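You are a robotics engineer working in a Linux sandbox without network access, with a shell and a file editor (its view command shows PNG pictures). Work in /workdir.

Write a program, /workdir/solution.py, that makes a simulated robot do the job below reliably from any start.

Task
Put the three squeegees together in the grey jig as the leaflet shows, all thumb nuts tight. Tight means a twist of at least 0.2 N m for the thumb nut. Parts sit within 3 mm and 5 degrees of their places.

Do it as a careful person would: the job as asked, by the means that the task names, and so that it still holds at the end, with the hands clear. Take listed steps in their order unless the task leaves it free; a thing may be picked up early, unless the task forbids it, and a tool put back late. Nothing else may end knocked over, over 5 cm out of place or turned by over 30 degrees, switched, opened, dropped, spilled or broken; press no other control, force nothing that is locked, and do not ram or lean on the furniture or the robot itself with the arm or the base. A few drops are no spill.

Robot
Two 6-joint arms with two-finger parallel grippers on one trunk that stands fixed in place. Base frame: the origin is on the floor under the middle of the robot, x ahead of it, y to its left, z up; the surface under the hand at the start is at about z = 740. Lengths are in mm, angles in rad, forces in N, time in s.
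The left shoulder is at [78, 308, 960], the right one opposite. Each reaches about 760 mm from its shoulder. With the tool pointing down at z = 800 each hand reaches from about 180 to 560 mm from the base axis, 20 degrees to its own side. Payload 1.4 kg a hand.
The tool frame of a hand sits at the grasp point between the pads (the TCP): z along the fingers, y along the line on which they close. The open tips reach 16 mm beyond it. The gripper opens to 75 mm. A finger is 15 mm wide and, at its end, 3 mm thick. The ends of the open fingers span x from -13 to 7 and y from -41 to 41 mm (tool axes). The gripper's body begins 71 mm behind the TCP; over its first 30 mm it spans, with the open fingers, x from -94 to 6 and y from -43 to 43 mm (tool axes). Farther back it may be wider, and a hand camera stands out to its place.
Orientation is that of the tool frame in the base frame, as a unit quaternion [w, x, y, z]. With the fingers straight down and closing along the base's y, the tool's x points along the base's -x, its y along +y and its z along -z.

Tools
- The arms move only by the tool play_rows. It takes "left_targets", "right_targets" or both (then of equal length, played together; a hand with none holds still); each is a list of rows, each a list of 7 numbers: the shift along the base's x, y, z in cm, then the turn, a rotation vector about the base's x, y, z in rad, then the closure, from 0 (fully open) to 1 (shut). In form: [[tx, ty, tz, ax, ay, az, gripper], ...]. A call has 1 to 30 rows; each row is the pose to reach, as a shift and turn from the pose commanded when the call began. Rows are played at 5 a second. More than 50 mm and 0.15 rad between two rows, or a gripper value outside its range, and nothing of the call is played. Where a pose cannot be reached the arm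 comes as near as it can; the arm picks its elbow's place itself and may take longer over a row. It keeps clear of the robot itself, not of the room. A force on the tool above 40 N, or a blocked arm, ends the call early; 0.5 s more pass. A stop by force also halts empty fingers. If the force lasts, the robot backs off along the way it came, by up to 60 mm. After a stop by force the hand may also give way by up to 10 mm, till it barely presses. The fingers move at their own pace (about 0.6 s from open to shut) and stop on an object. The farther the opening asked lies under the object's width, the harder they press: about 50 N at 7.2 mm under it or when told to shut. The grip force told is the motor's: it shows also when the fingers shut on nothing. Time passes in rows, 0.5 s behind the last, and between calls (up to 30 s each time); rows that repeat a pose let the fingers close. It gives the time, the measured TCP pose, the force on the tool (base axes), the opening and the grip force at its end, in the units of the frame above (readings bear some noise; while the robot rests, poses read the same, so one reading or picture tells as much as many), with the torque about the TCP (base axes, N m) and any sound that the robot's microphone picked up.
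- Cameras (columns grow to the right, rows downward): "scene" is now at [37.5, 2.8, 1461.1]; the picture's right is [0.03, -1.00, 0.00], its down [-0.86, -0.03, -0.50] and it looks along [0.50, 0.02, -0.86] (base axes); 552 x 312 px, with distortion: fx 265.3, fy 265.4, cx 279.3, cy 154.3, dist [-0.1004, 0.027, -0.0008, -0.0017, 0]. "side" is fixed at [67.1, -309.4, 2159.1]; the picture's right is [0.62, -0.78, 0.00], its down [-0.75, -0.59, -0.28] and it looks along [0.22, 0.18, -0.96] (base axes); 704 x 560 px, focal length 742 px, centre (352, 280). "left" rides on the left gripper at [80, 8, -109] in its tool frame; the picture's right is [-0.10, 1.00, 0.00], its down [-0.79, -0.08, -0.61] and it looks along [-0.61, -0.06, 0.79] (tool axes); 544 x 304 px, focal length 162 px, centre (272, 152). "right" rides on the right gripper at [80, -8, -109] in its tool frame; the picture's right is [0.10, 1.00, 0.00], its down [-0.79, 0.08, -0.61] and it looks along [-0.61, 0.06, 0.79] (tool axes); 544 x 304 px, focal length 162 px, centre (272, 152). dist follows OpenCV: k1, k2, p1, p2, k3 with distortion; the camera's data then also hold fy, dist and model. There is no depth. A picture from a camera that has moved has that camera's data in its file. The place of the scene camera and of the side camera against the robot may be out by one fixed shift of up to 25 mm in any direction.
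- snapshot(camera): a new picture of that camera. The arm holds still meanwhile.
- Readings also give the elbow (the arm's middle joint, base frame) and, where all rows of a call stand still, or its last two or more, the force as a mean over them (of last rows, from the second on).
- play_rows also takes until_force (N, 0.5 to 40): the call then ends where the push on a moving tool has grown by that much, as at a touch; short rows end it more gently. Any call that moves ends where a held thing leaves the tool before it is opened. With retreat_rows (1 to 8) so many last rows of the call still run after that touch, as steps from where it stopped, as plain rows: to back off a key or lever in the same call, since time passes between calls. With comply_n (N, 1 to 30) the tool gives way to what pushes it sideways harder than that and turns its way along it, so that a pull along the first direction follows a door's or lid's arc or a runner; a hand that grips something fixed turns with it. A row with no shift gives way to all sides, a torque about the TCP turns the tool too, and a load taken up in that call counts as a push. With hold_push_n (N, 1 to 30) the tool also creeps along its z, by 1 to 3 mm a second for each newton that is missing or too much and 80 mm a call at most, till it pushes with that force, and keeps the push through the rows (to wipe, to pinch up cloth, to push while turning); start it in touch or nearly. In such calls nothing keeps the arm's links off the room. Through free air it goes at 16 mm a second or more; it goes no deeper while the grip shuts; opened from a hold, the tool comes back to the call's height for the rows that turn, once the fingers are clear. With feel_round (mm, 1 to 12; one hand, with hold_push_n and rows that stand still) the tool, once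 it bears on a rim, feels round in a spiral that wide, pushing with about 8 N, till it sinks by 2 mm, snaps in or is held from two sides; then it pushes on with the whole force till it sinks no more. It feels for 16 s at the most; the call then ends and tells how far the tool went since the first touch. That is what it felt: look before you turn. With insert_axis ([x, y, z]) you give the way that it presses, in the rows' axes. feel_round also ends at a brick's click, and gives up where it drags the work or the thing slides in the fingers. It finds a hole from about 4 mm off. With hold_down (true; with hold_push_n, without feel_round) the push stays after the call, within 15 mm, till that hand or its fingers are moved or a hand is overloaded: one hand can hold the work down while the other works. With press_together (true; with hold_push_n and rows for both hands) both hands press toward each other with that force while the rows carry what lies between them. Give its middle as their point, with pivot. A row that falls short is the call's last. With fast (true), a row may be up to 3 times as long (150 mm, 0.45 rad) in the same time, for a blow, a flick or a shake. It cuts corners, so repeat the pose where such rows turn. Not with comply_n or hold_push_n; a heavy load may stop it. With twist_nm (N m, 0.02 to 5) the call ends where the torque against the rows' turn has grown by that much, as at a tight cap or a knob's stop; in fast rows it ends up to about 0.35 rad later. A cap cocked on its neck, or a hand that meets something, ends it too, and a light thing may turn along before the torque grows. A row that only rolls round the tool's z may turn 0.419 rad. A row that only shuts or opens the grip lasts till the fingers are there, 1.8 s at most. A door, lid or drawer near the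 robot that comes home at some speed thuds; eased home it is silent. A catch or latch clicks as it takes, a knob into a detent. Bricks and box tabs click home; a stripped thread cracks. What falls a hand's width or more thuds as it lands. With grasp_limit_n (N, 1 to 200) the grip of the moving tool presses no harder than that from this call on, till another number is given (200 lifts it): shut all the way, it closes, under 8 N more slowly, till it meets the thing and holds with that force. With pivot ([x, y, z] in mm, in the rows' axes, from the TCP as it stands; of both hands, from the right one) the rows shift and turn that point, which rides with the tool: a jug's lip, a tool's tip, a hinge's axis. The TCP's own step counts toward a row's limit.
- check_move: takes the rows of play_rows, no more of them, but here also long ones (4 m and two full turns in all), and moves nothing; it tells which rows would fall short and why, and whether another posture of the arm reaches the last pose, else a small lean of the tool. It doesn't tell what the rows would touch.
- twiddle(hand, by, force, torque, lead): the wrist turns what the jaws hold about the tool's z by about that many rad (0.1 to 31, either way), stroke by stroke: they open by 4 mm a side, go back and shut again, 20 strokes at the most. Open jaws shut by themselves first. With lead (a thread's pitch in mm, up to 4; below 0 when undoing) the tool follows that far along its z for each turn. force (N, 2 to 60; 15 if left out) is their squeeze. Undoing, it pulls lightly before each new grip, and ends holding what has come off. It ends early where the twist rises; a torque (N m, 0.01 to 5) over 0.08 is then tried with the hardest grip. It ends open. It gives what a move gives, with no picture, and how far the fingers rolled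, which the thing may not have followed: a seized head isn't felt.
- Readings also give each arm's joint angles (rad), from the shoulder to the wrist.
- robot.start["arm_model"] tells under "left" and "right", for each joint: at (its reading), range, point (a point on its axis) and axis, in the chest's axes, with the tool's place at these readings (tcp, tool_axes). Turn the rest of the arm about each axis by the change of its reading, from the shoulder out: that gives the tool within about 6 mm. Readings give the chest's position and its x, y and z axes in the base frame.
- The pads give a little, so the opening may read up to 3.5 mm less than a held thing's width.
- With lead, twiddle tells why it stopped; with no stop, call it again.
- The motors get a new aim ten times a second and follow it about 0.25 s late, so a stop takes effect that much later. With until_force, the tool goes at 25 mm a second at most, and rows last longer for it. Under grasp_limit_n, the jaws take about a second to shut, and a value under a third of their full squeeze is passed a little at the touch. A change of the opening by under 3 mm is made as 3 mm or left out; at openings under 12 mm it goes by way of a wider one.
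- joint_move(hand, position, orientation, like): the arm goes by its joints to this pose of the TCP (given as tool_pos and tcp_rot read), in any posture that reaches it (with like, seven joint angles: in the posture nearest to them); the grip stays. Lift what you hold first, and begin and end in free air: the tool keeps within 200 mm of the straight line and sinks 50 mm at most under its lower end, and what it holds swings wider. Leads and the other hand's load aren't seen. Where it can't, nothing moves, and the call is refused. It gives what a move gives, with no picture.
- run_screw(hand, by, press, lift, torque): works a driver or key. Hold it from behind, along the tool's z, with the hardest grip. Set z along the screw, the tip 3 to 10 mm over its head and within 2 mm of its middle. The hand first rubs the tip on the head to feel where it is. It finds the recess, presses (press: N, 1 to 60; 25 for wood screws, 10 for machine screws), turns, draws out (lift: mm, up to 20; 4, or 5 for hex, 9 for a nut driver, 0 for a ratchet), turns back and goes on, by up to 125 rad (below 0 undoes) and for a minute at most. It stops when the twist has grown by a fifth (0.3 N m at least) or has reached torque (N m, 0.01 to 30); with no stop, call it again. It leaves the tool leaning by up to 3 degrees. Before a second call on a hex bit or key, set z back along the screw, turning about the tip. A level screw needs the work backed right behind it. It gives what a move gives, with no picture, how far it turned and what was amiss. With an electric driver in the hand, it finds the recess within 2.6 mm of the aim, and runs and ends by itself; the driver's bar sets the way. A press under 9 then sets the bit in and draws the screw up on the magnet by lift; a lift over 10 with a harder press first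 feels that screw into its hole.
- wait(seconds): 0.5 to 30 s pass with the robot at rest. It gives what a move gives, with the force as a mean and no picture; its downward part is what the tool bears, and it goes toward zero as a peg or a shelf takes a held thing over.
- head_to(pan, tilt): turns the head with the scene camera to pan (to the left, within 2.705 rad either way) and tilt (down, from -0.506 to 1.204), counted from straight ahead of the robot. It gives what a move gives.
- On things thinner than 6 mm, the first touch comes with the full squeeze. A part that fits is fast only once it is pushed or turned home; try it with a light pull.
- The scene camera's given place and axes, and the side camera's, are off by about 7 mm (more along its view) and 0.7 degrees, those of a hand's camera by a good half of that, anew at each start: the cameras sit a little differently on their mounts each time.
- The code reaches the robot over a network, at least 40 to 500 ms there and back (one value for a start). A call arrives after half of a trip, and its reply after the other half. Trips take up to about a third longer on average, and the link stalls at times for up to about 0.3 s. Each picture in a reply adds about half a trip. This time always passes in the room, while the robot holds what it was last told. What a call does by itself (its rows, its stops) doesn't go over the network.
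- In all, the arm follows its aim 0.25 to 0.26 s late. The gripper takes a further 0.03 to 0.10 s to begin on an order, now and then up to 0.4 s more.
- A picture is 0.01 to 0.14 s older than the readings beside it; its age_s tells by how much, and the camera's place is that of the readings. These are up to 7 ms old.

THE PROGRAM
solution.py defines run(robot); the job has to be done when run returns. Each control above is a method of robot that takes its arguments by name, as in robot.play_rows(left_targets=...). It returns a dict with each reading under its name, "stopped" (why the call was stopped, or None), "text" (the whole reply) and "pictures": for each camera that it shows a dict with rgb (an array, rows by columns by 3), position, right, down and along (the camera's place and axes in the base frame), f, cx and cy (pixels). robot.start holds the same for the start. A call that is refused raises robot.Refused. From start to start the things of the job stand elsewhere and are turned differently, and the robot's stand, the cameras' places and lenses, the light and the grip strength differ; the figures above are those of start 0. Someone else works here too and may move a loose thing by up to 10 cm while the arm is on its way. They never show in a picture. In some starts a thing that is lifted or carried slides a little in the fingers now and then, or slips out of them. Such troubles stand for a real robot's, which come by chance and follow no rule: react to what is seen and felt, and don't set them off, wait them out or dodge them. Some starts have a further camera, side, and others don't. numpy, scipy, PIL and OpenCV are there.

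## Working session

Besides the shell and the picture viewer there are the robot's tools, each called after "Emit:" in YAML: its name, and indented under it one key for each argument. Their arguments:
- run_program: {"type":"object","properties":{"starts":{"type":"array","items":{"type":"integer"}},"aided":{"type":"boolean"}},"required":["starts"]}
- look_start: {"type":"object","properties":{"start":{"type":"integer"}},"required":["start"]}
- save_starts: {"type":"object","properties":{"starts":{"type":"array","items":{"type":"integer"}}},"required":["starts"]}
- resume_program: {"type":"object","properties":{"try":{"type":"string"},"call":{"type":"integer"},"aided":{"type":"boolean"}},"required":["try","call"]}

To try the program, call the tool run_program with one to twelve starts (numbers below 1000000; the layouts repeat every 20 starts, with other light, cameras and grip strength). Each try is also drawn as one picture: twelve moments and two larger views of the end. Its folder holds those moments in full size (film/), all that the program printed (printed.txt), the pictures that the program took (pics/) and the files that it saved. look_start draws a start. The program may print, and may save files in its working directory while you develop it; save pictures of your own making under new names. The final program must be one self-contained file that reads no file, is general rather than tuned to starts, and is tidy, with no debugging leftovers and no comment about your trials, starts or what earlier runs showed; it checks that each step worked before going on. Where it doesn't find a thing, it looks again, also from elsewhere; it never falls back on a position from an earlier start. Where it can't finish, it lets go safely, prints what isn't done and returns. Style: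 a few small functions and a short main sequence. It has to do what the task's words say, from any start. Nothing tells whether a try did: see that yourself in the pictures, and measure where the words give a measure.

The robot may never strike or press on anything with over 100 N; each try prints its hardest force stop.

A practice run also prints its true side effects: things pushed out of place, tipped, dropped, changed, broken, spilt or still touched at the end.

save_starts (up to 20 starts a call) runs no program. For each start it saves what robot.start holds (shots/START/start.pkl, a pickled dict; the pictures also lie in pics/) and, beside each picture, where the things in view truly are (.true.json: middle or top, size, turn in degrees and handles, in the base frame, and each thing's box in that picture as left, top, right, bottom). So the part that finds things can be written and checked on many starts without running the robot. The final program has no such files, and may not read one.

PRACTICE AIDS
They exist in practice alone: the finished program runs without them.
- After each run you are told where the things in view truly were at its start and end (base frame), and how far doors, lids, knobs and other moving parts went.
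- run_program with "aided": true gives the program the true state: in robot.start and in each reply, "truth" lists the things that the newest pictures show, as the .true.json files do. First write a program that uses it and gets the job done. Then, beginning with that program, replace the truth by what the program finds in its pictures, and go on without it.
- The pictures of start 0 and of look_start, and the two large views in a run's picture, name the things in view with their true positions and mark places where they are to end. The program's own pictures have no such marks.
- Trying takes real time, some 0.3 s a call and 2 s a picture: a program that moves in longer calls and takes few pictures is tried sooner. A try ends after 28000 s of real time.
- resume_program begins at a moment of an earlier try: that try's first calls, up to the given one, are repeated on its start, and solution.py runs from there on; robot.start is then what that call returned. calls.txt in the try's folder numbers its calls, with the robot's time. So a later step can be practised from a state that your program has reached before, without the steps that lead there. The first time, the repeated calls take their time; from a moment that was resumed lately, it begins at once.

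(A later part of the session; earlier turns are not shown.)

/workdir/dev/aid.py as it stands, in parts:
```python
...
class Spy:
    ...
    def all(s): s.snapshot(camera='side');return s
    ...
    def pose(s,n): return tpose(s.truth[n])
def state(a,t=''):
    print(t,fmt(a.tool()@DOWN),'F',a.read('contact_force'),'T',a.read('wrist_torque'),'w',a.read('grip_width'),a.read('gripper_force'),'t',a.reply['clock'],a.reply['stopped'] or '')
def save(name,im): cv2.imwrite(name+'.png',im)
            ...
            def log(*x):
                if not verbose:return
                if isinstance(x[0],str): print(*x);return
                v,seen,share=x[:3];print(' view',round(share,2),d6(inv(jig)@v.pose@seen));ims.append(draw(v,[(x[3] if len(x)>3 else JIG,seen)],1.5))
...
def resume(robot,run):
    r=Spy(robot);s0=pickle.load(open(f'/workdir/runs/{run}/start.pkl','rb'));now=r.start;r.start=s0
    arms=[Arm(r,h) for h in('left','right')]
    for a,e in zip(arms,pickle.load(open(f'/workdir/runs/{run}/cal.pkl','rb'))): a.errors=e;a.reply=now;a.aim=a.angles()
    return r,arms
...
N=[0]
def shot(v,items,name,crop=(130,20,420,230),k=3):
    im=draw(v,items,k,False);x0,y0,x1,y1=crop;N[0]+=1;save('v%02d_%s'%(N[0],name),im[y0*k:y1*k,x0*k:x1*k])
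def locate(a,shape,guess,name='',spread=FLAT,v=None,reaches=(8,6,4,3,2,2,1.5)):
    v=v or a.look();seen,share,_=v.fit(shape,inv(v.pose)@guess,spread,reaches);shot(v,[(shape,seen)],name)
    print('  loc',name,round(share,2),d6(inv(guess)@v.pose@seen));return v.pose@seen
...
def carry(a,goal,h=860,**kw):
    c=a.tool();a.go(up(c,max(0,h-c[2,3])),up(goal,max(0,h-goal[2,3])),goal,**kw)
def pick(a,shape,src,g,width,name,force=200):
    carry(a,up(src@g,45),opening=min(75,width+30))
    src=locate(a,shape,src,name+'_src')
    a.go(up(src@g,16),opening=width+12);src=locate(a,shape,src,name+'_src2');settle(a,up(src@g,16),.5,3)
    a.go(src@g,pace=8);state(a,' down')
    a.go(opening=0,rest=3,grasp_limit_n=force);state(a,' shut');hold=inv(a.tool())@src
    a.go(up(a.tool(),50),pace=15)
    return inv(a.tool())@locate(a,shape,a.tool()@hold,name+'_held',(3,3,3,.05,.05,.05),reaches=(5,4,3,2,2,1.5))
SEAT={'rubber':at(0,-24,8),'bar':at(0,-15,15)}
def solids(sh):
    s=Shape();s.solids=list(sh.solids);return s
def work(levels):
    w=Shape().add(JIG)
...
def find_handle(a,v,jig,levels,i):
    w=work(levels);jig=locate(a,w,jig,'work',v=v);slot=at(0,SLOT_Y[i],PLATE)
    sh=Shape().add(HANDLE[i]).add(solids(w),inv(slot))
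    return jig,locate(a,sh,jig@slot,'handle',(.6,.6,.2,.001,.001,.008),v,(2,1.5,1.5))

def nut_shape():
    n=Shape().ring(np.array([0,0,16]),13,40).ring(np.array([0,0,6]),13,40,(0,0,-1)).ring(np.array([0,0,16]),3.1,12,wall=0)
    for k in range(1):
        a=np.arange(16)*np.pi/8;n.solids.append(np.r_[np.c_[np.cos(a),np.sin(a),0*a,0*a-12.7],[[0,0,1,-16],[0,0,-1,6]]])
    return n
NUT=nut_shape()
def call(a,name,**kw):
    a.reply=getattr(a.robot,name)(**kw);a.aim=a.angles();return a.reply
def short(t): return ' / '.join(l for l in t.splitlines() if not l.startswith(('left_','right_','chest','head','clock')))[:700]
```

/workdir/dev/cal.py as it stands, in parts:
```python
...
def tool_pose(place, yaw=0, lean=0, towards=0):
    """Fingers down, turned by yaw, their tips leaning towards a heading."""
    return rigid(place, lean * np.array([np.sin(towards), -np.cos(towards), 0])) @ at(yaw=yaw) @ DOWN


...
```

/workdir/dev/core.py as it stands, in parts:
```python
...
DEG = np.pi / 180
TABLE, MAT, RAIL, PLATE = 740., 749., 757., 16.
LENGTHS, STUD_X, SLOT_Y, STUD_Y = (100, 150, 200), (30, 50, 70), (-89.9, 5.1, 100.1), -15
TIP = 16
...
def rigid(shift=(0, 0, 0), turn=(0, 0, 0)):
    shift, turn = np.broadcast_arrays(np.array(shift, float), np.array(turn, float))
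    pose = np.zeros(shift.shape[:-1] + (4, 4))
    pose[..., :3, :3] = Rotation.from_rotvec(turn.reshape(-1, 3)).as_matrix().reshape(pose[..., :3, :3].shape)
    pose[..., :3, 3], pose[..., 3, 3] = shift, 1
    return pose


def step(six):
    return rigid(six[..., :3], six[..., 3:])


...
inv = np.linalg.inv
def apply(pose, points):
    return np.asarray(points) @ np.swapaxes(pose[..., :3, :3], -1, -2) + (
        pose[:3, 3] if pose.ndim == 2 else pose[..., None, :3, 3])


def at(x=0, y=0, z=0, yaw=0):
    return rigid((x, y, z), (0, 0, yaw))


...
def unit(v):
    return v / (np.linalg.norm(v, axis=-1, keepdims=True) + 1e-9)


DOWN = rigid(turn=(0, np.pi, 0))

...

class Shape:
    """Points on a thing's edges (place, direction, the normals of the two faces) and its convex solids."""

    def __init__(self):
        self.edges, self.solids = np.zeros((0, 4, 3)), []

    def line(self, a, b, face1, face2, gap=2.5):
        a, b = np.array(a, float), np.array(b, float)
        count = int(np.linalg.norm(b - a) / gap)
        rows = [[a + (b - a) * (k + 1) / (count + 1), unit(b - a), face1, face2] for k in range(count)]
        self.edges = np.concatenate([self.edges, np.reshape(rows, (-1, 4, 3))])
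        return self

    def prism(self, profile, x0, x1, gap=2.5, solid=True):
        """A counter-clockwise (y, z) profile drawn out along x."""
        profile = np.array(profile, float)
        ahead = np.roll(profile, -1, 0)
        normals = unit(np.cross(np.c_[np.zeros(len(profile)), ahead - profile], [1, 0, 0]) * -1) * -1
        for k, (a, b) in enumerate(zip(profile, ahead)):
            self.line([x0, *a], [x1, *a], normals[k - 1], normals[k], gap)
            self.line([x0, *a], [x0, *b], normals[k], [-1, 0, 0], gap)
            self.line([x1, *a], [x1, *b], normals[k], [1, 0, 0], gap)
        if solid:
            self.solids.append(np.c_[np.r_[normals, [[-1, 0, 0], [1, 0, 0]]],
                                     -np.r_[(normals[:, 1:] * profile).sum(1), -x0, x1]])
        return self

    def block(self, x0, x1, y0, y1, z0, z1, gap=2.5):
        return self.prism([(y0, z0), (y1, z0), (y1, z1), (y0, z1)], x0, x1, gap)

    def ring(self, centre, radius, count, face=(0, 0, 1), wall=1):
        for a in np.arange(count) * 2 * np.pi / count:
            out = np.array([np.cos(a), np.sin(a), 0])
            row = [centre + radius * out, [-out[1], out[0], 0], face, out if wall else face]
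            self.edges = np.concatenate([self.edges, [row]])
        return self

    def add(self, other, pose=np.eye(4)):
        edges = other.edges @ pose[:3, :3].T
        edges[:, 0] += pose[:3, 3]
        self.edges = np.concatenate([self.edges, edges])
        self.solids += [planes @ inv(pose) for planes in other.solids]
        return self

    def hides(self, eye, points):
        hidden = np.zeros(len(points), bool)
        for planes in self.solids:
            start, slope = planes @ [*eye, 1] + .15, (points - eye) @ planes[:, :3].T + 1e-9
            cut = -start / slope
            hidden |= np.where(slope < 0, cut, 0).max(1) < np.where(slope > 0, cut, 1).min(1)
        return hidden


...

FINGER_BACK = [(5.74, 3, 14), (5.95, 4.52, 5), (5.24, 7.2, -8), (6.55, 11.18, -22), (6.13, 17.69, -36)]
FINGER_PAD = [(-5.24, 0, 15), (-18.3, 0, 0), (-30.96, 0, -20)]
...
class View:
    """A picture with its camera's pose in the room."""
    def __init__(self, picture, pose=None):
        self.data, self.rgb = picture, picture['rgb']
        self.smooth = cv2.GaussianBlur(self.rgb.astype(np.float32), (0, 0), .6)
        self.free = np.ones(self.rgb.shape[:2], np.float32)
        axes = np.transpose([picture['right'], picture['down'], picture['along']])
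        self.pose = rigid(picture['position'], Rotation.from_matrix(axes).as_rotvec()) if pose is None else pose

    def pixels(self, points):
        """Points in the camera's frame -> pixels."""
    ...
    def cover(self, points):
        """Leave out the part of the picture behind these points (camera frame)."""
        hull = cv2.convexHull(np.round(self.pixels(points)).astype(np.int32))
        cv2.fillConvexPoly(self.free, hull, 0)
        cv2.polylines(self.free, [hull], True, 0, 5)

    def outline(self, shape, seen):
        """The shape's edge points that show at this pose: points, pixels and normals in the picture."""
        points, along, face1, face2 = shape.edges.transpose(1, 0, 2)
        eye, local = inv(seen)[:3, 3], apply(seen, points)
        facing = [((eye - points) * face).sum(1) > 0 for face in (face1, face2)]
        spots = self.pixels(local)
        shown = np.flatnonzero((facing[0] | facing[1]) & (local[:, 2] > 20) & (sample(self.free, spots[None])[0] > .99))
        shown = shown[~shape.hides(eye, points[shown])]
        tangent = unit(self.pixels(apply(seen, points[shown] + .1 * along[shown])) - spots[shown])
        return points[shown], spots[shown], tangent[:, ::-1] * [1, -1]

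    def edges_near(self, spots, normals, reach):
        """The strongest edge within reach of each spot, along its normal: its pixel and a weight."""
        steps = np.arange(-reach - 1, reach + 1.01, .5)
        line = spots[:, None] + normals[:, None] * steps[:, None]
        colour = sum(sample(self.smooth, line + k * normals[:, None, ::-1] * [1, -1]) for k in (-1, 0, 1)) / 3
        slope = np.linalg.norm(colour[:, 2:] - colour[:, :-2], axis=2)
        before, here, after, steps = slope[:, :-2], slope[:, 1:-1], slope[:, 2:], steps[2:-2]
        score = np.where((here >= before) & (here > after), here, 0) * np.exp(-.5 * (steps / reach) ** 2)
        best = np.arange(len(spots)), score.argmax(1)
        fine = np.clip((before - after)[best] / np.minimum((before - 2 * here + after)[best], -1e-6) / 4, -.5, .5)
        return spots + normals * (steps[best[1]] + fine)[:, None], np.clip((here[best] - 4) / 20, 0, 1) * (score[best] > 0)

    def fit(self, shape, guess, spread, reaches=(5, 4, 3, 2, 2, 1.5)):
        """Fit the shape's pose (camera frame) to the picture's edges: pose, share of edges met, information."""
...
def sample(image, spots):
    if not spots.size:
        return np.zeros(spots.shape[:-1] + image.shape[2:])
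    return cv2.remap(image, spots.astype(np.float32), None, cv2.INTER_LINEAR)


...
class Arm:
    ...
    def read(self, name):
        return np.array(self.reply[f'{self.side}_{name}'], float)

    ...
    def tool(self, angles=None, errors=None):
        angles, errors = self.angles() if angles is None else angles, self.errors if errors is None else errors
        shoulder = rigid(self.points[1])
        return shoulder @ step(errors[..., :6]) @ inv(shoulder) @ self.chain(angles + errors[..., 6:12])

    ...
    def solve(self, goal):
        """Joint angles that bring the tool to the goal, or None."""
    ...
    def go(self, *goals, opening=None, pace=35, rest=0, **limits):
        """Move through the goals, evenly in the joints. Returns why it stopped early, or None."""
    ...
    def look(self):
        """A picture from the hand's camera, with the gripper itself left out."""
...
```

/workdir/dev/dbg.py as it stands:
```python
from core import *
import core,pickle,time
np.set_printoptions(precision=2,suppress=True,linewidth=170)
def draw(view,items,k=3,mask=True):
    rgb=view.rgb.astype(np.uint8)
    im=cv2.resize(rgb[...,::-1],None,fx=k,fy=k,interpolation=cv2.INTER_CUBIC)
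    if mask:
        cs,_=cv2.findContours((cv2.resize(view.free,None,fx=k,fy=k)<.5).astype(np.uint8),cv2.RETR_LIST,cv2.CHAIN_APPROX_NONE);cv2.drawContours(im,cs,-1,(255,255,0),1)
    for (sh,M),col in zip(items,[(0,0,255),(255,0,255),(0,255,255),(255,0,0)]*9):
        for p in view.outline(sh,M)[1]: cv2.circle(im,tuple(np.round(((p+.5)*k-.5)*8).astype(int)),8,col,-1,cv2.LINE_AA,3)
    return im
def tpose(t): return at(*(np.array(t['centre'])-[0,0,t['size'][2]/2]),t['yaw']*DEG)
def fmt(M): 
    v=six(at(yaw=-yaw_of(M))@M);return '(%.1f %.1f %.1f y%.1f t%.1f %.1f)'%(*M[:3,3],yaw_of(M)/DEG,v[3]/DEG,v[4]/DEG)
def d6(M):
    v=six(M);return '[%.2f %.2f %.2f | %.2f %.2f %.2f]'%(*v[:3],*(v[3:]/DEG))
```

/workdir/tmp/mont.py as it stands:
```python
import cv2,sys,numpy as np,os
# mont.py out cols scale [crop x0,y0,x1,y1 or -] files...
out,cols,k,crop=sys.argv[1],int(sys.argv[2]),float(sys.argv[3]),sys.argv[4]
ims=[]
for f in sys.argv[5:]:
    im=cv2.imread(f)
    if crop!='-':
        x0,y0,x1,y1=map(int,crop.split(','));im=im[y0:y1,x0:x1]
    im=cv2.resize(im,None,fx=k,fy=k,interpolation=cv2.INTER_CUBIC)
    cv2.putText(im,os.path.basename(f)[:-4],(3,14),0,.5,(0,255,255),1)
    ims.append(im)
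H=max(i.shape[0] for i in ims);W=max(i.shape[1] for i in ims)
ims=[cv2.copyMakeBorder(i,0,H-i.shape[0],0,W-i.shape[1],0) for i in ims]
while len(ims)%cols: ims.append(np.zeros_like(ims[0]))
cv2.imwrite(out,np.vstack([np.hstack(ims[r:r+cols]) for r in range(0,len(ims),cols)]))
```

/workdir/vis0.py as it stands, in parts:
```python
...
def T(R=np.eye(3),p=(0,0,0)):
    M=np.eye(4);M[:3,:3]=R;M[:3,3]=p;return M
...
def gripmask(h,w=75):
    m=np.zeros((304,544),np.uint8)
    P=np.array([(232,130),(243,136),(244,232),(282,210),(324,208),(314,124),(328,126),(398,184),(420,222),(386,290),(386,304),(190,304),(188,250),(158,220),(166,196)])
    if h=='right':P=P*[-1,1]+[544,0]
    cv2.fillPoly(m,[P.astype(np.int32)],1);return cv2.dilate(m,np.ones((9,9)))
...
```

View /workdir/tmp/z1.png

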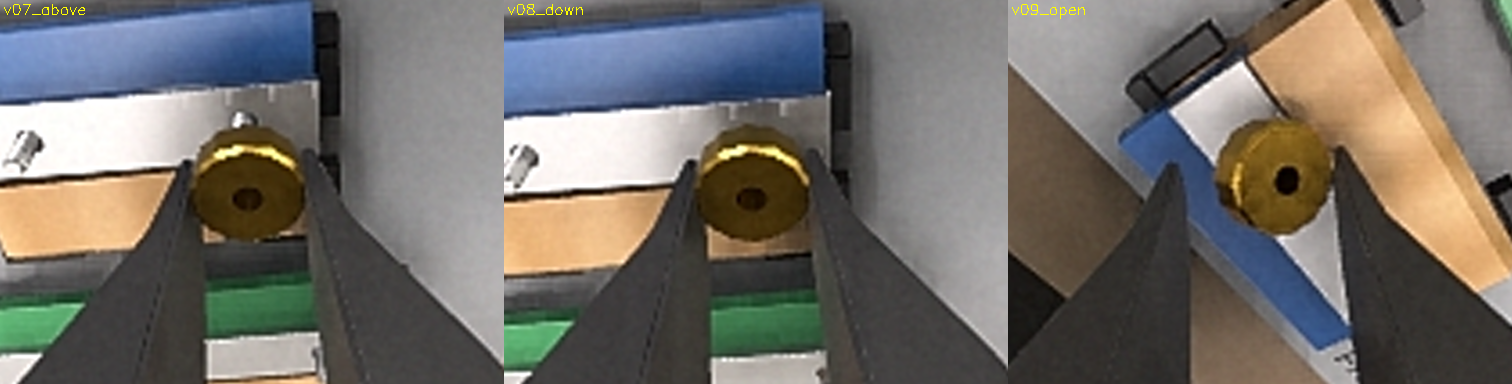

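```bash
cd /workdir; cat > solution.py <<'E'
import sys;sys.path.insert(0,'/workdir/dev')
from aid import *
def run(robot):
    r,(L,R)=resume(robot,'009_start1');log=[]
    r.all();print([(t['centre'],t['yaw'],t['tilt'],t['size']) for t in r.nuts])
    t=[t for t in r.nuts if t['tilt']][0];c=np.array(t['centre'])
    for yaw,lean,back,h in[(y,l,b,h) for y in(-110,-60,-10,40,90) for l,b,h in((0,-55,25),(25,0,25))]:
        P=tool_pose(c+[0,0,h+12],yaw*DEG,lean*DEG,yaw*DEG)@rigid((back,0,0))
        if L.solve(P) is None:continue
        carry(L,P,h=820,opening=75);v=L.look();u=v.pixels(apply(inv(v.pose),c)).astype(int)
        im=v.rgb[max(0,u[1]-28):u[1]+28,u[0]-28:u[0]+28,::-1];N[0]+=1;save('n%02d'%N[0],cv2.resize(im,None,fx=5,fy=5,interpolation=cv2.INTER_CUBIC));log.append((v.data,v.pose,v.free))
    pickle.dump((log,t),open('nut.pkl','wb'))
E
```

```text
(no output)
```

Emit:
resume_program:
  try: "011_start1"
  call: 258
  aided: true

```text
start 1: the program ran to its end; ended at 410 s after 22 calls; force stops 0; side effects: none; picture: runs/014_start1/film.png
truly, at the start (base frame, mm): squeegee jig middle [450.0, 50.0, 752.0], turned -90.0 degrees; long squeegee handle middle [576.0, 360.0, 766.0], turned -95.0 degrees; orange squeegee rubber middle [587.0, -223.0, 760.0], turned -87.0 degrees; long clamp bar middle [384.0, -235.0, 759.0], turned -87.0 degrees; medium squeegee handle middle [489.0, 367.0, 766.0], turned -95.0 degrees; green squeegee rubber middle [519.0, -227.0, 760.0], turned -87.0 degrees; medium clamp bar middle [334.0, -238.0, 759.0], turned -87.0 degrees; short squeegee handle middle [402.0, 375.0, 766.0], turned -95.0 degrees; blue squeegee rubber middle [451.0, -231.0, 760.0], turned -87.0 degrees; short clamp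 bar middle [284.0, -241.0, 759.0], turned -87.0 degrees; thumb nut middle [367.0, 484.0, 757.0], turned 55.0 degrees; thumb nut middle [332.0, 377.0, 757.0], turned -73.0 degrees; thumb nut middle [495.0, 478.0, 757.0], turned -47.0 degrees; thumb nut middle [293.0, 330.0, 757.0], turned 109.0 degrees; thumb nut middle [396.0, 257.0, 757.0], turned 120.0 degrees; thumb nut middle [347.0, 246.0, 752.0], turned 173.0 degrees
truly, at the end (base frame, mm): squeegee jig middle [450.0, 50.0, 752.0], turned -90.0 degrees; long squeegee handle middle [576.0, 360.0, 766.0], turned -95.0 degrees; orange squeegee rubber middle [587.0, -223.0, 760.0], turned -87.0 degrees; long clamp bar middle [384.0, -235.0, 759.0], turned -87.0 degrees; medium squeegee handle middle [456.0, 49.0, 773.0], turned -90.0 degrees; green squeegee rubber middle [431.0, 49.0, 768.0], turned -90.0 degrees; medium clamp bar middle [440.0, 49.0, 774.0], turned -90.0 degrees; short squeegee handle middle [360.0, 51.0, 773.0], turned -90.0 degrees; blue squeegee rubber middle [336.0, 51.0, 768.0], turned -90.0 degrees; short clamp bar middle [344.0, 51.0, 774.0], turned -91.0 degrees; thumb nut middle [367.0, 484.0, 757.0], turned 55.0 degrees; thumb nut middle [332.0, 377.0, 757.0], turned -73.0 degrees; thumb nut middle [495.0, 478.0, 757.0], turned -47.0 degrees; thumb nut middle [293.0, 330.0, 757.0], turned 109.0 degrees; thumb nut middle [396.0, 257.0, 757.0], turned 120.0 degrees; thumb nut middle [347.0, 246.0, 752.0], turned 173.0 degrees
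[([367.0, 484.0, 757.0], 55.0, 0, [26.0, 26.0, 16.0]), ([332.0, 377.0, 757.0], -73.0, 0, [26.0, 26.0, 16.0]), ([495.0, 478.0, 757.0], -47.0, 0, [26.0, 26.0, 16.0]), ([293.0, 330.0, 757.0], 109.0, 0, [26.0, 26.0, 16.0]), ([396.0, 257.0, 757.0], 120.0, 0, [26.0, 26.0, 16.0]), ([347.0, 246.0, 752.0], 173.0, 50, [26.0, 26.0, 16.0])]
```

```bash
cd /workdir; python3 tmp/mont.py tmp/z1.png 5 1 - runs/014_start1/n*.png
```

```text
(no output)
```

View /workdir/tmp/z1.png

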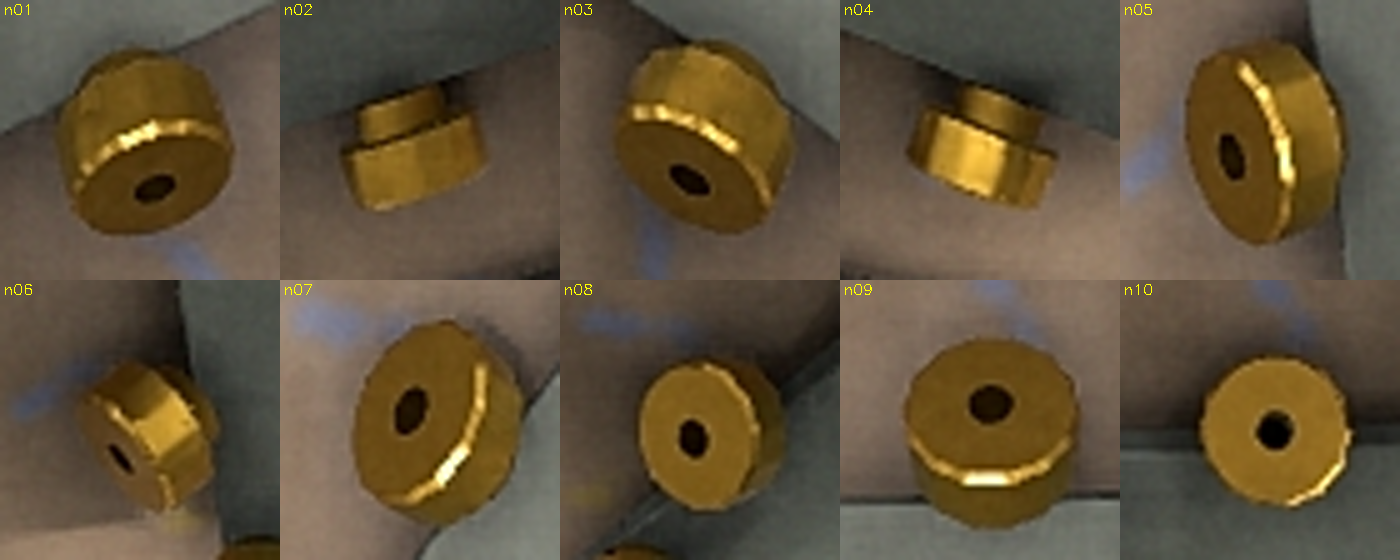

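```bash
cd /workdir; cat > solution.py <<'E'
import sys;sys.path.insert(0,'/workdir/dev')
from aid import *
def run(robot):
    r,(L,R)=resume(robot,'009_start1');L.closure=1
    def nut(): r.all();print('  NUT',[(t['centre'],t['yaw'],t['tilt']) for t in r.nuts if t['centre'][2]>770])
    nut();state(L)
    for k in range(4):
        rep=call(L,'twiddle',hand='left',by=6.,force=15,lead=1.,torque=.05);print(short(rep['text']));state(L);nut();shot(L.look(),[],'tw')
E
```

```text
(no output)
```

Emit:
resume_program:
  try: "013_start1"
  call: 284
  aided: true

```text
start 1: the program ran to its end; ended at 552 s after 13 calls; force stops 0; side effects: none; picture: runs/015_start1/film.png
truly, at the start (base frame, mm): squeegee jig middle [450.0, 50.0, 752.0], turned -90.0 degrees; long squeegee handle middle [576.0, 360.0, 766.0], turned -95.0 degrees; orange squeegee rubber middle [587.0, -223.0, 760.0], turned -87.0 degrees; long clamp bar middle [384.0, -235.0, 759.0], turned -87.0 degrees; medium squeegee handle middle [489.0, 367.0, 766.0], turned -95.0 degrees; green squeegee rubber middle [519.0, -227.0, 760.0], turned -87.0 degrees; medium clamp bar middle [334.0, -238.0, 759.0], turned -87.0 degrees; short squeegee handle middle [402.0, 375.0, 766.0], turned -95.0 degrees; blue squeegee rubber middle [451.0, -231.0, 760.0], turned -87.0 degrees; short clamp bar middle [284.0, -241.0, 759.0], turned -87.0 degrees; thumb nut middle [367.0, 484.0, 757.0], turned 55.0 degrees; thumb nut middle [332.0, 377.0, 757.0], turned -73.0 degrees; thumb nut middle [495.0, 478.0, 757.0], turned -47.0 degrees; thumb nut middle [293.0, 330.0, 757.0], turned 109.0 degrees; thumb nut middle [396.0, 257.0, 757.0], turned 120.0 degrees; thumb nut middle [347.0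, 246.0, 752.0], turned 173.0 degrees
truly, at the end (base frame, mm): squeegee jig middle [450.0, 50.0, 752.0], turned -90.0 degrees; long squeegee handle middle [576.0, 360.0, 766.0], turned -95.0 degrees; orange squeegee rubber middle [587.0, -223.0, 760.0], turned -87.0 degrees; long clamp bar middle [384.0, -235.0, 759.0], turned -87.0 degrees; medium squeegee handle middle [456.0, 49.0, 773.0], turned -90.0 degrees; green squeegee rubber middle [432.0, 49.0, 768.0], turned -90.0 degrees; medium clamp bar middle [441.0, 49.0, 774.0], turned -90.0 degrees; short squeegee handle middle [360.0, 50.0, 773.0], turned -90.0 degrees; blue squeegee rubber middle [336.0, 51.0, 768.0], turned -90.0 degrees; short clamp bar middle [345.0, 51.0, 774.0], turned -90.0 degrees; thumb nut middle [367.0, 484.0, 757.0], turned 55.0 degrees; thumb nut middle [399.0, 83.0, 776.0], turned 0.0 degrees; thumb nut middle [495.0, 478.0, 757.0], turned -47.0 degrees; thumb nut middle [293.0, 330.0, 757.0], turned 109.0 degrees; thumb nut middle [396.0, 257.0, 757.0], turned 120.0 degrees; thumb nut middle [347.0, 246.0, 752.0], turned 173.0 degrees
  NUT [([343.0, 82.0, 798.0], -26.0, 1)]
 (344.7 82.2 806.5 y0.1 t0.1 0.1) F [-0.3  0.3  7. ] T [-0.01 -0.03  0.04] w 24.9 54.2 t 409.2 
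fingers rolled: 2.443 / strokes: 2 / stopped: the grip shut on nothing
 (341.8 79.3 802.9 y40.0 t0.6 0.8) F [-0.6 -0.3  0.9] T [0.02 0.01 0.01] w 4.8 18.1 t 434.8 the grip shut on nothing
  NUT [([377.0, 89.0, 790.0], -7.0, 90)]
fingers rolled: 6.004 / strokes: 3
 (345.6 76.0 801.8 y-122.6 t-0.8 -0.7) F [ 0.  -0.5 -0.4] T [-0.02  0.04  0.02] w 11.6 0.7 t 458.9 
  NUT [([400.0, 85.0, 778.0], 3.0, 90)]
fingers rolled: 6.004 / strokes: 5
 (344.5 77.8 800.0 y-105.3 t-1.4 -0.8) F [-0.3 -0.5 -0.1] T [ 0.    0.04 -0.03] w 11.8 0.1 t 502.1 
  NUT [([399.0, 84.0, 776.0], 0.0, 90)]
fingers rolled: 6.004 / strokes: 6
 (345.4 79.8 796.8 y-28.4 t-0.8 1.4) F [-1.   0.  -0.7] T [ 0.   -0.02  0.01] w 11.6 0.0 t 551.0 
  NUT [([399.0, 83.0, 776.0], 0.0, 90)]
```

```bash
cd /workdir/dev; python3 - <<'E'
s=open('core.py').read()
a=s.index("class Shape:");b=s.index("FINGER_BACK =")
s=s[:a]+'''class Shape:
    """Points on a thing's edges and its convex solids. An edge point is a place, a direction and the normals of
    the two faces that meet there; faint ones only show where they are part of the outline."""

    def __init__(self):
        self.edges, self.faint, self.solids = np.zeros((0, 4, 3)), np.zeros(0, bool), []

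    def mark(self, rows, faint=False):
        self.edges = np.concatenate([self.edges, np.reshape(rows, (-1, 4, 3))])
        self.faint = np.concatenate([self.faint, np.broadcast_to(faint, len(rows))])
        return self

    def line(self, a, b, face1, face2, gap=2.5, faint=False):
        a, b = np.array(a, float), np.array(b, float)
        places = np.linspace(a, b, int(np.linalg.norm(b - a) / gap) + 2)[1:-1]
        return self.mark([[place, unit(b - a), face1, face2] for place in places], faint)

    def prism(self, profile, x0, x1, gap=2.5, faint=False):
        """A counter-clockwise (y, z) profile drawn out along x."""
        profile = np.array(profile, float)
        ahead = np.roll(profile, -1, 0)
        normals = unit(np.cross(np.c_[np.zeros(len(profile)), ahead - profile], [1, 0, 0]))
        for k, (a, b) in enumerate(zip(profile, ahead)):
            self.line([x0, *a], [x1, *a], normals[k - 1], normals[k], gap, faint)
            self.line([x0, *a], [x0, *b], normals[k], [-1, 0, 0], gap, faint)
            self.line([x1, *a], [x1, *b], normals[k], [1, 0, 0], gap, faint)
        self.solids.append(np.c_[np.r_[normals, [[-1, 0, 0], [1, 0, 0]]], -np.r_[(normals[:, 1:] * profile).sum(1), -x0, x1]])
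        return self

    def block(self, x0, x1, y0, y1, z0, z1, gap=2.5):
        return self.prism([(y0, z0), (y1, z0), (y1, z1), (y0, z1)], x0, x1, gap)

    def hole(self, centre, radius, count=16):
        return self.mark([[centre + radius * out, np.cross(UP, out), UP, -out] for out in spokes(count)])

    def lathe(self, profile, count):
        """A convex (radius, z) profile, from below, turned about z."""
        profile = np.array([(0, profile[0][1]), *profile, (0, profile[-1][1])], float)
        slopes = unit(np.diff(profile, axis=0))
        planes = []
        for out in spokes(count):
            side, axes = np.cross(UP, out), np.array([out, UP])
            corners, faces = profile @ axes, slopes[:, ::-1] * [1, -1] @ axes
            planes += [[*face, -face @ corner] for face, corner in zip(faces, corners)]
            self.mark([[corner, side, below, above] for corner, below, above in zip(corners[1:], faces, faces[1:])], True)
            for a, b, face in zip(corners[1:], corners[2:-1], faces[1:]):
                self.line(a, b, face - side * np.pi / count, face + side * np.pi / count, 1.8, True)
        self.solids.append(np.array(planes))
        return self

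    def add(self, other, pose=np.eye(4), edges=True):
        self.solids = self.solids + [planes @ inv(pose) for planes in other.solids]
        moved = other.edges @ pose[:3, :3].T
        moved[:, 0] += pose[:3, 3]
        return self.mark(moved, other.faint) if edges else self

    def hides(self, eye, points):
        hidden = np.zeros(len(points), bool)
        for planes in self.solids:
            start, slope = planes @ [*eye, 1] + .15, (points - eye) @ planes[:, :3].T + 1e-9
            cut = -start / slope
            hidden |= np.where(slope < 0, cut, 0).max(1) < np.where(slope > 0, cut, 1).min(1)
        return hidden


def spokes(count):
    return np.array([[np.cos(a), np.sin(a), 0] for a in np.arange(count) * 2 * np.pi / count])


D = dict(jx=130, jy=150, bw=8, bh=8, bl=28, c=.6, chw=2, chh=2, y0=-90, y1=5, y2=100, pl=16,
         hw=28, hb=8, hr=20, hy=-2, cw=5, ch=5, sy=-15, sr=3, sh=34, sc=.6, he=0, s0=30, s1=50, s2=70,
         rw=21, rt=7, ry=9, rr=3.3, re=0, bw2=11, bt=5, br=3.3, be=0, nr=13, nc=1, nz=6, nk=8, nh=3.1)


def jig_shape(D=D):
    jig = Shape().block(-D['jx'], D['jx'], -D['jy'], D['jy'], PLATE - D['pl'], PLATE, 5)
    wall = Shape().prism([(0, 0), (D['bw'], 0), (D['bw'], D['bh']), (D['chw'], D['bh']), (0, D['bh'] - D['chh'])], -D['bl'], 0, 2.6, True)
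    for length, y in zip(LENGTHS, (D['y0'], D['y1'], D['y2'])):
        for quarter in range(4):
            along, across = (length / 2 + D['c'], 28 + D['c'])[::1 - 2 * (quarter % 2)]
            for end in (along + D['bw'], D['bl'] - D['bw'] - along):
                jig.add(wall, at(0, y, PLATE, quarter * np.pi / 2) @ at(end, across))
    return jig


def handle_shape(size, D=D):
    half, w = LENGTHS[size] / 2 + D['he'], D['hw']
    ridge = [(w, 0), (w, D['hr'] - D['ch']), (w - D['cw'], D['hr']), (D['hy'], D['hr'])]
    handle = Shape().prism([(-w, 0), *ridge, (D['hy'], D['hb']), (-w, D['hb'])], -half, half)
    handle.solids = Shape().block(-half, half, -w, w, 0, D['hb']).prism([(D['hy'], 0), *ridge], -half, half).solids
    stud = Shape().lathe([(D['sr'], D['hb']), (D['sr'], D['sh'] - D['sc']), (D['sr'] - D['sc'], D['sh'])], 16)
    return handle.add(stud, at(-D['s%d' % size], D['sy'])).add(stud, at(D['s%d' % size], D['sy']))


def strip_shape(size, half_width, thickness, hole_y, r=3.3, e=0, D=D):
    strip = Shape().block(-LENGTHS[size] / 2 - e, LENGTHS[size] / 2 + e, -half_width, half_width, 0, thickness)
    for x in (-D['s%d' % size], D['s%d' % size]):
        strip.hole(np.array([x, hole_y, thickness]), r)
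    return strip


def nut_shape(D=D):
    return Shape().lathe([(D['nk'], 0), (D['nk'], D['nz'])], 24).lathe(
        [(D['nr'], D['nz']), (D['nr'], 16 - D['nc']), (D['nr'] - D['nc'], 16)], 40).hole(UP * 16, D['nh'])


'''+s[b:]
s=s.replace("DOWN = rigid(turn=(0, np.pi, 0))","UP, DOWN = np.array([0, 0, 1.]), rigid(turn=(0, np.pi, 0))")
s=s.replace("shown = np.flatnonzero((facing[0] | facing[1]) &","shown = np.flatnonzero(np.where(shape.faint, facing[0] ^ facing[1], facing[0] | facing[1]) &")
s=s.replace("        return points[shown], spots[shown],","        self.shown = shown\n        return points[shown], spots[shown],")
open('core.py','w').write(s)
s=open('aid.py').read()
a=s.index("def nut_shape");b=s.index("NUT=nut_shape")
s=s[:a]+s[b:]
s=s.replace("def solids(sh):\n    s=Shape();s.solids=list(sh.solids);return s\n","").replace(".add(solids(w),inv(slot))",".add(w,inv(slot),False)")
open('aid.py','w').write(s)
E
cat > ba.py <<'E'
from dbg import *
import sys
from vis_compat import gripmask
F=[v for v in pickle.load(open('../tmp/fits.pkl','rb')) if v['q']>.7 and v['n']>100]
gam=float(sys.argv[1]);kind=sys.argv[2];usebias=int(sys.argv[3])
F=[v for v in F if v['kind'][0]==kind]
keys={'jig':'jx bw bh bl c chw chh y0 y1 y2 pl','handle':'hw hb hr hy cw ch sy sr sh s0 s1 s2','rubber':'rw rt ry rr s0 s1 s2','bar':'bw2 bt br s0 s1 s2'}[kind].split()
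def mk(k,D):
    return {'jig':lambda:jig_shape(D),'handle':lambda:handle_shape(k[1],D),'rubber':lambda:strip_shape(k[1],D['rw'],D['rt'],D['ry'],D['rr'],0,D),'bar':lambda:strip_shape(k[1],D['bw2'],D['bt'],0,D['br'],0,D)}[k[0]]()
for v in F:
    c=dict(v['c']);c['rgb']=255*(c['rgb']/255.)**gam;v['v']=View(c);v['v'].free=1-gripmask(v['h']).astype(np.float32)
    if kind=='jig':v['M']=v['M']
cams=sorted({(v['s'],v['h']) for v in F});bias=np.zeros(len(cams));DD=dict(D)
for it in range(4):
    sh={};
    for k in {v['kind'] for v in F}:
        s0=mk(k,DD);dX=[]
        for n in keys:
            for eps in(1e-4,-1e-4):
                s1=mk(k,{**DD,n:DD[n]+eps})
                if len(s1.edges)==len(s0.edges):break
            dX.append((s1.edges[:,0]-s0.edges[:,0])/eps if len(s1.edges)==len(s0.edges) else 0*s0.edges[:,0])
        sh[k]=s0,np.array(dX)
    n=len(keys)+len(cams);H=np.eye(n)*.1;b=np.zeros(n);es=[]
    for v in F:
        V=v['v'];s0,dX=sh[v['kind']];v['M'],share,_=V.fit(s0,v['M'],(30,30,30,.2,.2,.2),(2,1.5));M=v['M']
        P,u,nn=V.outline(s0,M);idx=V.shown;f,w=V.edges_near(u,nn,1.5)
        pol=np.sign((sample(V.smooth,(f+nn)[None])-sample(V.smooth,(f-nn)[None]))[0].sum(1))
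        e=((u-f)*nn).sum(1);ci=cams.index((v['s'],v['h']));e=e-bias[ci]*pol
        Jp=np.stack([((V.pixels(apply(M@step(np.eye(6)[k]*1e-4),P))-u)*nn).sum(1)*1e4 for k in range(6)],1)
        Jd=np.zeros((len(e),n));Jd[:,:len(keys)]=np.stack([((V.pixels(apply(M,P+d[idx]*.01))-u)*nn).sum(1)*100 for d in dX],1);Jd[:,len(keys)+ci]=-pol*usebias
        ww=np.sqrt(w/(1+(e/.4)**2));Jp*=ww[:,None];Jd*=ww[:,None];ee=e*ww;Pm=np.linalg.pinv(Jp);Jd-=Jp@(Pm@Jd);ee=ee-Jp@(Pm@ee);H+=Jd.T@Jd;b+=Jd.T@ee;es.append(np.median(abs(ee[w>.5]/ww[w>.5])))
    d=-np.linalg.solve(H,b)
    for k,nm in enumerate(keys):DD[nm]+=d[k]
    bias+=d[len(keys):]
print(gam,kind,len(F),'med',np.mean(es).round(3),{k:round(float(DD[k]),2) for k in keys},bias)
E
cat > vis_compat.py <<'E'
import sys;sys.path.insert(0,'/workdir')
from vis0 import gripmask
E
for g in 1 1.5 2.2; do python3 ba.py $g jig 1; done;  python3 ba.py 1 jig 0; for k in handle rubber bar; do python3 ba.py 1 $k 1; python3 ba.py 2.2 $k 1;done
```

```text
1.0 jig 110 med 0.132 {'jx': 129.66, 'bw': 8.01, 'bh': 7.89, 'bl': 28.01, 'c': 0.81, 'chw': 2.38, 'chh': 1.58, 'y0': -90.3, 'y1': 5.16, 'y2': 100.69, 'pl': 13.22} [0.2  0.14 0.16 0.2  0.41 0.22]
1.5 jig 110 med 0.111 {'jx': 129.66, 'bw': 8.01, 'bh': 7.95, 'bl': 28.03, 'c': 0.79, 'chw': 2.28, 'chh': 1.62, 'y0': -90.29, 'y1': 5.14, 'y2': 100.61, 'pl': 12.07} [0.13 0.1  0.11 0.14 0.27 0.15]
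2.2 jig 110 med 0.091 {'jx': 129.69, 'bw': 8.02, 'bh': 8.04, 'bl': 28.05, 'c': 0.78, 'chw': 2.18, 'chh': 1.65, 'y0': -90.28, 'y1': 5.11, 'y2': 100.54, 'pl': 3.42} [0.06 0.05 0.04 0.09 0.11 0.08]
1.0 jig 110 med 0.141 {'jx': 129.79, 'bw': 7.72, 'bh': 7.52, 'bl': 27.7, 'c': 0.93, 'chw': 2.1, 'chh': 1.52, 'y0': -90.19, 'y1': 5.21, 'y2': 100.69, 'pl': 13.33} [0. 0. 0. 0. 0. 0.]
1.0 handle 23 med 0.176 {'hw': 28.7, 'hb': 7.32, 'hr': 19.0, 'hy': -2.54, 'cw': 5.42, 'ch': 6.71, 'sy': -15.36, 'sr': 2.87, 'sh': 32.16, 's0': 30.12, 's1': 49.9, 's2': 69.78} [-0.21 -0.22 -0.2 ]
2.2 handle 23 med 0.203 {'hw': 28.92, 'hb': 3.66, 'hr': 14.98, 'hy': -2.67, 'cw': 5.56, 'ch': 7.8, 'sy': -15.48, 'sr': 2.83, 'sh': 28.55, 's0': 30.0, 's1': 49.73, 's2': 69.76} [-0.39 -0.38 -0.46]
1.0 rubber 18 med 0.133 {'rw': 20.84, 'rt': 6.59, 'ry': 8.92, 'rr': 3.31, 's0': 30.37, 's1': 50.14, 's2': 70.04} [0.02 0.08 0.12]
2.2 rubber 18 med 0.116 {'rw': 20.86, 'rt': 6.45, 'ry': 8.9, 'rr': 3.46, 's0': 30.41, 's1': 50.19, 's2': 69.99} [-0.12 -0.06 -0.03]
1.0 bar 18 med 0.129 {'bw2': 9.97, 'bt': -0.03, 'br': 4.17, 's0': 30.9, 's1': 50.9, 's2': 70.62} [0.93 0.98 0.98]
2.2 bar 18 med 0.101 {'bw2': 10.65, 'bt': -0.08, 'br': 3.92, 's0': 30.48, 's1': 50.48, 's2': 70.46} [0.29 0.33 0.33]
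```

```bash
cd /workdir/dev; python3 - <<'E'
s=open('core.py').read()
s=s.replace("self.smooth = cv2.GaussianBlur(self.rgb.astype(np.float32), (0, 0), .6)","self.light = cv2.GaussianBlur((self.rgb / 255).astype(np.float32) ** 2.2, (0, 0), .6)")
s=s.replace("""        colour = sum(sample(self.smooth, line + k * normals[:, None, ::-1] * [1, -1]) for k in (-1, 0, 1)) / 3
        slope = np.linalg.norm(colour[:, 2:] - colour[:, :-2], axis=2)
""","""        colour = sum(sample(self.light, line + k * normals[:, None, ::-1] * [1, -1]) for k in (-1, 0, 1)) / 3
        slope = np.linalg.norm(colour[:, 2:] - colour[:, :-2], axis=2)
        contrast = 116 * slope[:, 1:-1] / (colour[:, 2:-2].mean(2) + .01) ** .55
""")
s=s.replace("(here > after), here, 0)","(here > after), contrast, 0)").replace("np.clip((here[best] - 4) / 20","np.clip((contrast[best] - 4) / 20")
s=s.replace("jx=130, jy=150, bw=8, bh=8, bl=28, c=.6, chw=2, chh=2,","jx=129.2, jy=149.35, bw=8, bh=8, bl=28, c=.5, chw=2, chh=1.7,")
s=s.replace("PLATE - D['pl'], PLATE, 5)\n","0, PLATE, 5)\n    top = jig.edges[:, 0, 2] == PLATE\n    jig.edges, jig.faint = jig.edges[top], jig.faint[top]\n")
open('core.py','w').write(s)
s=open('ba.py').read()
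s=s.replace("V.smooth","V.light").replace("'jx bw bh bl c chw chh y0 y1 y2 pl'","'jx jy bw bh bl c chw chh y1'")
open('ba.py','w').write(s)
E
python3 ba.py 1 jig 1;python3 ba.py 1 jig 0; cd ..; cat > solution.py <<'E'
import sys;sys.path.insert(0,'/workdir/dev')
from aid import *
def run(robot):
    r,(L,R)=resume(robot,'009_start1');levels=[3,3,0];i=0
    jig=r.all().pose('jig');t=min(r.nuts,key=lambda t:np.hypot(t['centre'][0]-332,t['centre'][1]-377))
    src=at(*t['centre'][:2],752,-40*DEG);g=at(0,0,6+TIP)@DOWN
    hold=pick(L,NUT,src,g,26,'nut');print(d6(hold))
    H=jig@at(0,SLOT_Y[i],PLATE)
    def over(z,yaw=0,back=0,x=0,y=0):
        S=H@at(-STUD_X[i]+x,STUD_Y+y,z);return at(*S[:3,3],yaw*DEG)@at(-back)@DOWN@rigid(-hold[:3,3])
    carry(L,over(44,0,30));v=L.look()
    hold=inv(L.tool())@locate(L,NUT,L.tool()@hold,'held',(1,1,1,.02,.02,.02),v,(3,2,1.5))
    cover(v,L,NUT,hold);jig,H=find_handle(L,v,jig,levels,i)
    pickle.dump((hold,H),open('h.pkl','wb'))
    def off(): return (inv(H@at(-STUD_X[i],STUD_Y))@L.tool()@hold)[:3,3]
    for x,y in[(0,0)]+[(x,0) for x in(-3,-2,-1,1,2,3)]+[(0,y) for y in(-3,-2,-1,1,2,3)]+[(0,0)]:
        L.go(over(38,0,0,x,y));L.go(over(36,0,0,x,y));o=off()
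        for z in range(34,20,-1):
            L.go(over(z,0,0,x,y))
            if L.read('contact_force')[2]>4:break
        r.all();print('TOL',x,y,o,off(),L.read('contact_force'),[(t['centre'],t['tilt']) for t in r.nuts if t['centre'][2]>770])
        L.go(over(38,0,0,x,y))
E
```

```text
1.0 jig 110 med 0.088 {'jx': 129.27, 'jy': 149.33, 'bw': 8.06, 'bh': 8.01, 'bl': 28.0, 'c': 0.58, 'chw': 2.21, 'chh': 1.68, 'y1': 5.0} [0.09 0.08 0.07 0.11 0.14 0.11]
1.0 jig 110 med 0.087 {'jx': 129.36, 'jy': 149.39, 'bw': 7.92, 'bh': 7.85, 'bl': 27.86, 'c': 0.65, 'chw': 2.2, 'chh': 1.66, 'y1': 5.0} [0. 0. 0. 0. 0. 0.]
```

Emit:
resume_program:
  try: "011_start1"
  call: 258
  aided: true

```text
start 1: the program ran to its end; ended at 587 s after 197 calls; force stops 0; side effects: sq nut long2 is still touched; picture: runs/016_start1/film.png
truly, at the start (base frame, mm): squeegee jig middle [450.0, 50.0, 752.0], turned -90.0 degrees; long squeegee handle middle [576.0, 360.0, 766.0], turned -95.0 degrees; orange squeegee rubber middle [587.0, -223.0, 760.0], turned -87.0 degrees; long clamp bar middle [384.0, -235.0, 759.0], turned -87.0 degrees; medium squeegee handle middle [489.0, 367.0, 766.0], turned -95.0 degrees; green squeegee rubber middle [519.0, -227.0, 760.0], turned -87.0 degrees; medium clamp bar middle [334.0, -238.0, 759.0], turned -87.0 degrees; short squeegee handle middle [402.0, 375.0, 766.0], turned -95.0 degrees; blue squeegee rubber middle [451.0, -231.0, 760.0], turned -87.0 degrees; short clamp bar middle [284.0, -241.0, 759.0], turned -87.0 degrees; thumb nut middle [367.0, 484.0, 757.0], turned 55.0 degrees; thumb nut middle [332.0, 377.0, 757.0], turned -73.0 degrees; thumb nut middle [495.0, 478.0, 757.0], turned -47.0 degrees;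 thumb nut middle [293.0, 330.0, 757.0], turned 109.0 degrees; thumb nut middle [396.0, 257.0, 757.0], turned 120.0 degrees; thumb nut middle [347.0, 246.0, 752.0], turned 173.0 degrees
truly, at the end (base frame, mm): squeegee jig middle [450.0, 50.0, 752.0], turned -90.0 degrees; long squeegee handle middle [576.0, 360.0, 766.0], turned -95.0 degrees; orange squeegee rubber middle [587.0, -223.0, 760.0], turned -87.0 degrees; long clamp bar middle [384.0, -235.0, 759.0], turned -87.0 degrees; medium squeegee handle middle [456.0, 49.0, 773.0], turned -90.0 degrees; green squeegee rubber middle [431.0, 49.0, 768.0], turned -90.0 degrees; medium clamp bar middle [440.0, 49.0, 774.0], turned -90.0 degrees; short squeegee handle middle [359.0, 51.0, 782.0], turned -90.0 degrees; blue squeegee rubber middle [335.0, 52.0, 778.0], turned -91.0 degrees; short clamp bar middle [344.0, 52.0, 784.0], turned -91.0 degrees; thumb nut middle [367.0, 484.0, 757.0], turned 55.0 degrees; thumb nut middle [344.0, 81.0, 800.0], turned -43.0 degrees; thumb nut middle [495.0, 478.0, 757.0], turned -47.0 degrees; thumb nut middle [293.0, 330.0, 757.0], turned 109.0 degrees; thumb nut middle [396.0, 257.0, 757.0], turned 120.0 degrees; thumb nut middle [347.0, 246.0, 752.0], turned 173.0 degrees
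  loc nut_src 0.86 [-1.34 1.95 -2.49 | -0.05 0.04 2.54]
  loc nut_src2 0.82 [-0.12 0.15 -0.09 | 0.06 0.01 4.04]
  settle 1 [-0.15 -0.20 -0.10 | 0.15 0.04 0.26]
 down (332.2 380.1 772.2 y-33.6 t-0.2 0.1) F [ 0.2 -0.1 -0.3] T [0.01 0.04 0.02] w 38.2 0.1 t 384.1 
 shut (331.8 379.8 771.6 y-33.3 t-0.1 0.1) F [-0.4  0.2  1.9] T [0.01 0.   0.03] w 24.5 54.4 t 385.8 
  loc nut_held 1.0 [-0.31 -0.31 0.38 | 0.73 0.18 0.00]
[-0.21 -0.22 21.81 | 0.12 -179.90 1.31]
  loc held 0.97 [-0.26 -0.03 0.40 | 0.07 -0.05 -0.00]
  loc work 0.75 [-0.98 -0.30 -0.20 | 0.17 0.02 0.07]
  loc handle 0.81 [-0.01 0.27 0.04 | 0.00 0.01 -0.22]
TOL 0 0 [ 0.61  0.57 35.72] [ 0.56  0.   24.41] [0.3 0.6 5.3] [([345.0, 80.0, 791.0], 0)]
TOL -3 0 [-3.26 -0.83 34.78] [-3.67 -0.01 32.28] [ 1.3 -1.1  8.7] [([344.0, 83.0, 799.0], 0)]
TOL -2 0 [-2.26  0.87 35.57] [-2.34 -0.15 32.4 ] [1.8 0.2 5.6] [([345.0, 84.0, 799.0], 0)]
TOL -1 0 [-0.76 -0.03 35.66] [-2.01  0.54 32.47] [-0.1  0.5  4.9] [([345.0, 82.0, 799.0], 0)]
TOL 1 0 [ 1.23 -0.22 35.93] [ 1.47 -0.06 24.49] [0.6 0.6 6.5] [([345.0, 80.0, 791.0], 0)]
TOL 2 0 [ 1.91 -0.42 36.  ] [ 1.95 -0.48 24.37] [0.  1.6 5.7] [([344.0, 79.0, 791.0], 0)]
TOL 3 0 [ 3.73 -0.33 35.  ] [ 3.88 -0.63 30.49] [1.4 2.3 5.3] [([344.0, 78.0, 797.0], 1)]
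TOL 0 -3 [ 0.09 -2.78 35.15] [ 0.09 -2.93 32.16] [ 1.8 -1.4  8.3] [([341.0, 80.0, 799.0], 0)]
TOL 0 -2 [-0.36 -1.2  35.16] [ 0.33 -1.53 31.33] [0.4 1.4 6.9] [([343.0, 81.0, 798.0], 1)]
TOL 0 -1 [-0.01 -0.96 35.44] [ 0.49 -1.67 31.24] [0.6 1.4 5.3] [([343.0, 81.0, 798.0], 1)]
TOL 0 1 [ 0.46  1.44 36.42] [-0.09  0.84 24.61] [ 0.5 -1.3  6. ] [([345.0, 80.0, 791.0], 0)]
TOL 0 2 [ 0.06  1.49 35.43] [-0.31  1.46 24.71] [ 1.2 -1.5  6.3] [([345.0, 81.0, 791.0], 0)]
TOL 0 3 [ 0.61  3.25 35.24] [-0.27  1.82 24.29] [-0.8  0.9  5.7] [([346.0, 81.0, 791.0], 0)]
TOL 0 0 [ 0.31  1.53 35.25] [ 0.25  0.18 24.21] [-0.2 -0.2  5.6] [([345.0, 81.0, 791.0], 0)]
```

```bash
cd /workdir; grep snapshot runs/016_start1/calls.txt | tail -19 | tr '\n' ';'; cat > solution.py <<'E'
import sys;sys.path.insert(0,'/workdir/dev')
from aid import *
def run(robot):
    r,(L,R)=resume(robot,'009_start1');L.closure=1
    def nut(): r.all();print('  NUT',[(t['centre'],t['yaw'],t['tilt']) for t in r.nuts if t['centre'][2]>770],r.truth['jig']['centre'],r.truth['jig']['yaw'],r.truth['short handle']['centre'])
    nut();state(L)
    for k in range(9):
        rep=call(L,'twiddle',hand='left',by=6.28,force=15,lead=1.,torque=.3);print(short(rep['text']));state(L);nut();shot(L.look(),[],'tw')
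        if rep['stopped']:break
E
```

```text
259 374.7 s snapshot;261 379.2 s snapshot;263 381.4 s snapshot;268 387.9 s snapshot;270 392.2 s snapshot;286 409.2 s snapshot;295 418.6 s snapshot;304 427.9 s snapshot;313 437.2 s snapshot;330 455.2 s snapshot;347 473.1 s snapshot;358 484.6 s snapshot;367 493.9 s snapshot;377 504.2 s snapshot;387 514.6 s snapshot;403 531.5 s snapshot;420 549.4 s snapshot;437 567.6 s snapshot;454 585.8 s snapshot;
```

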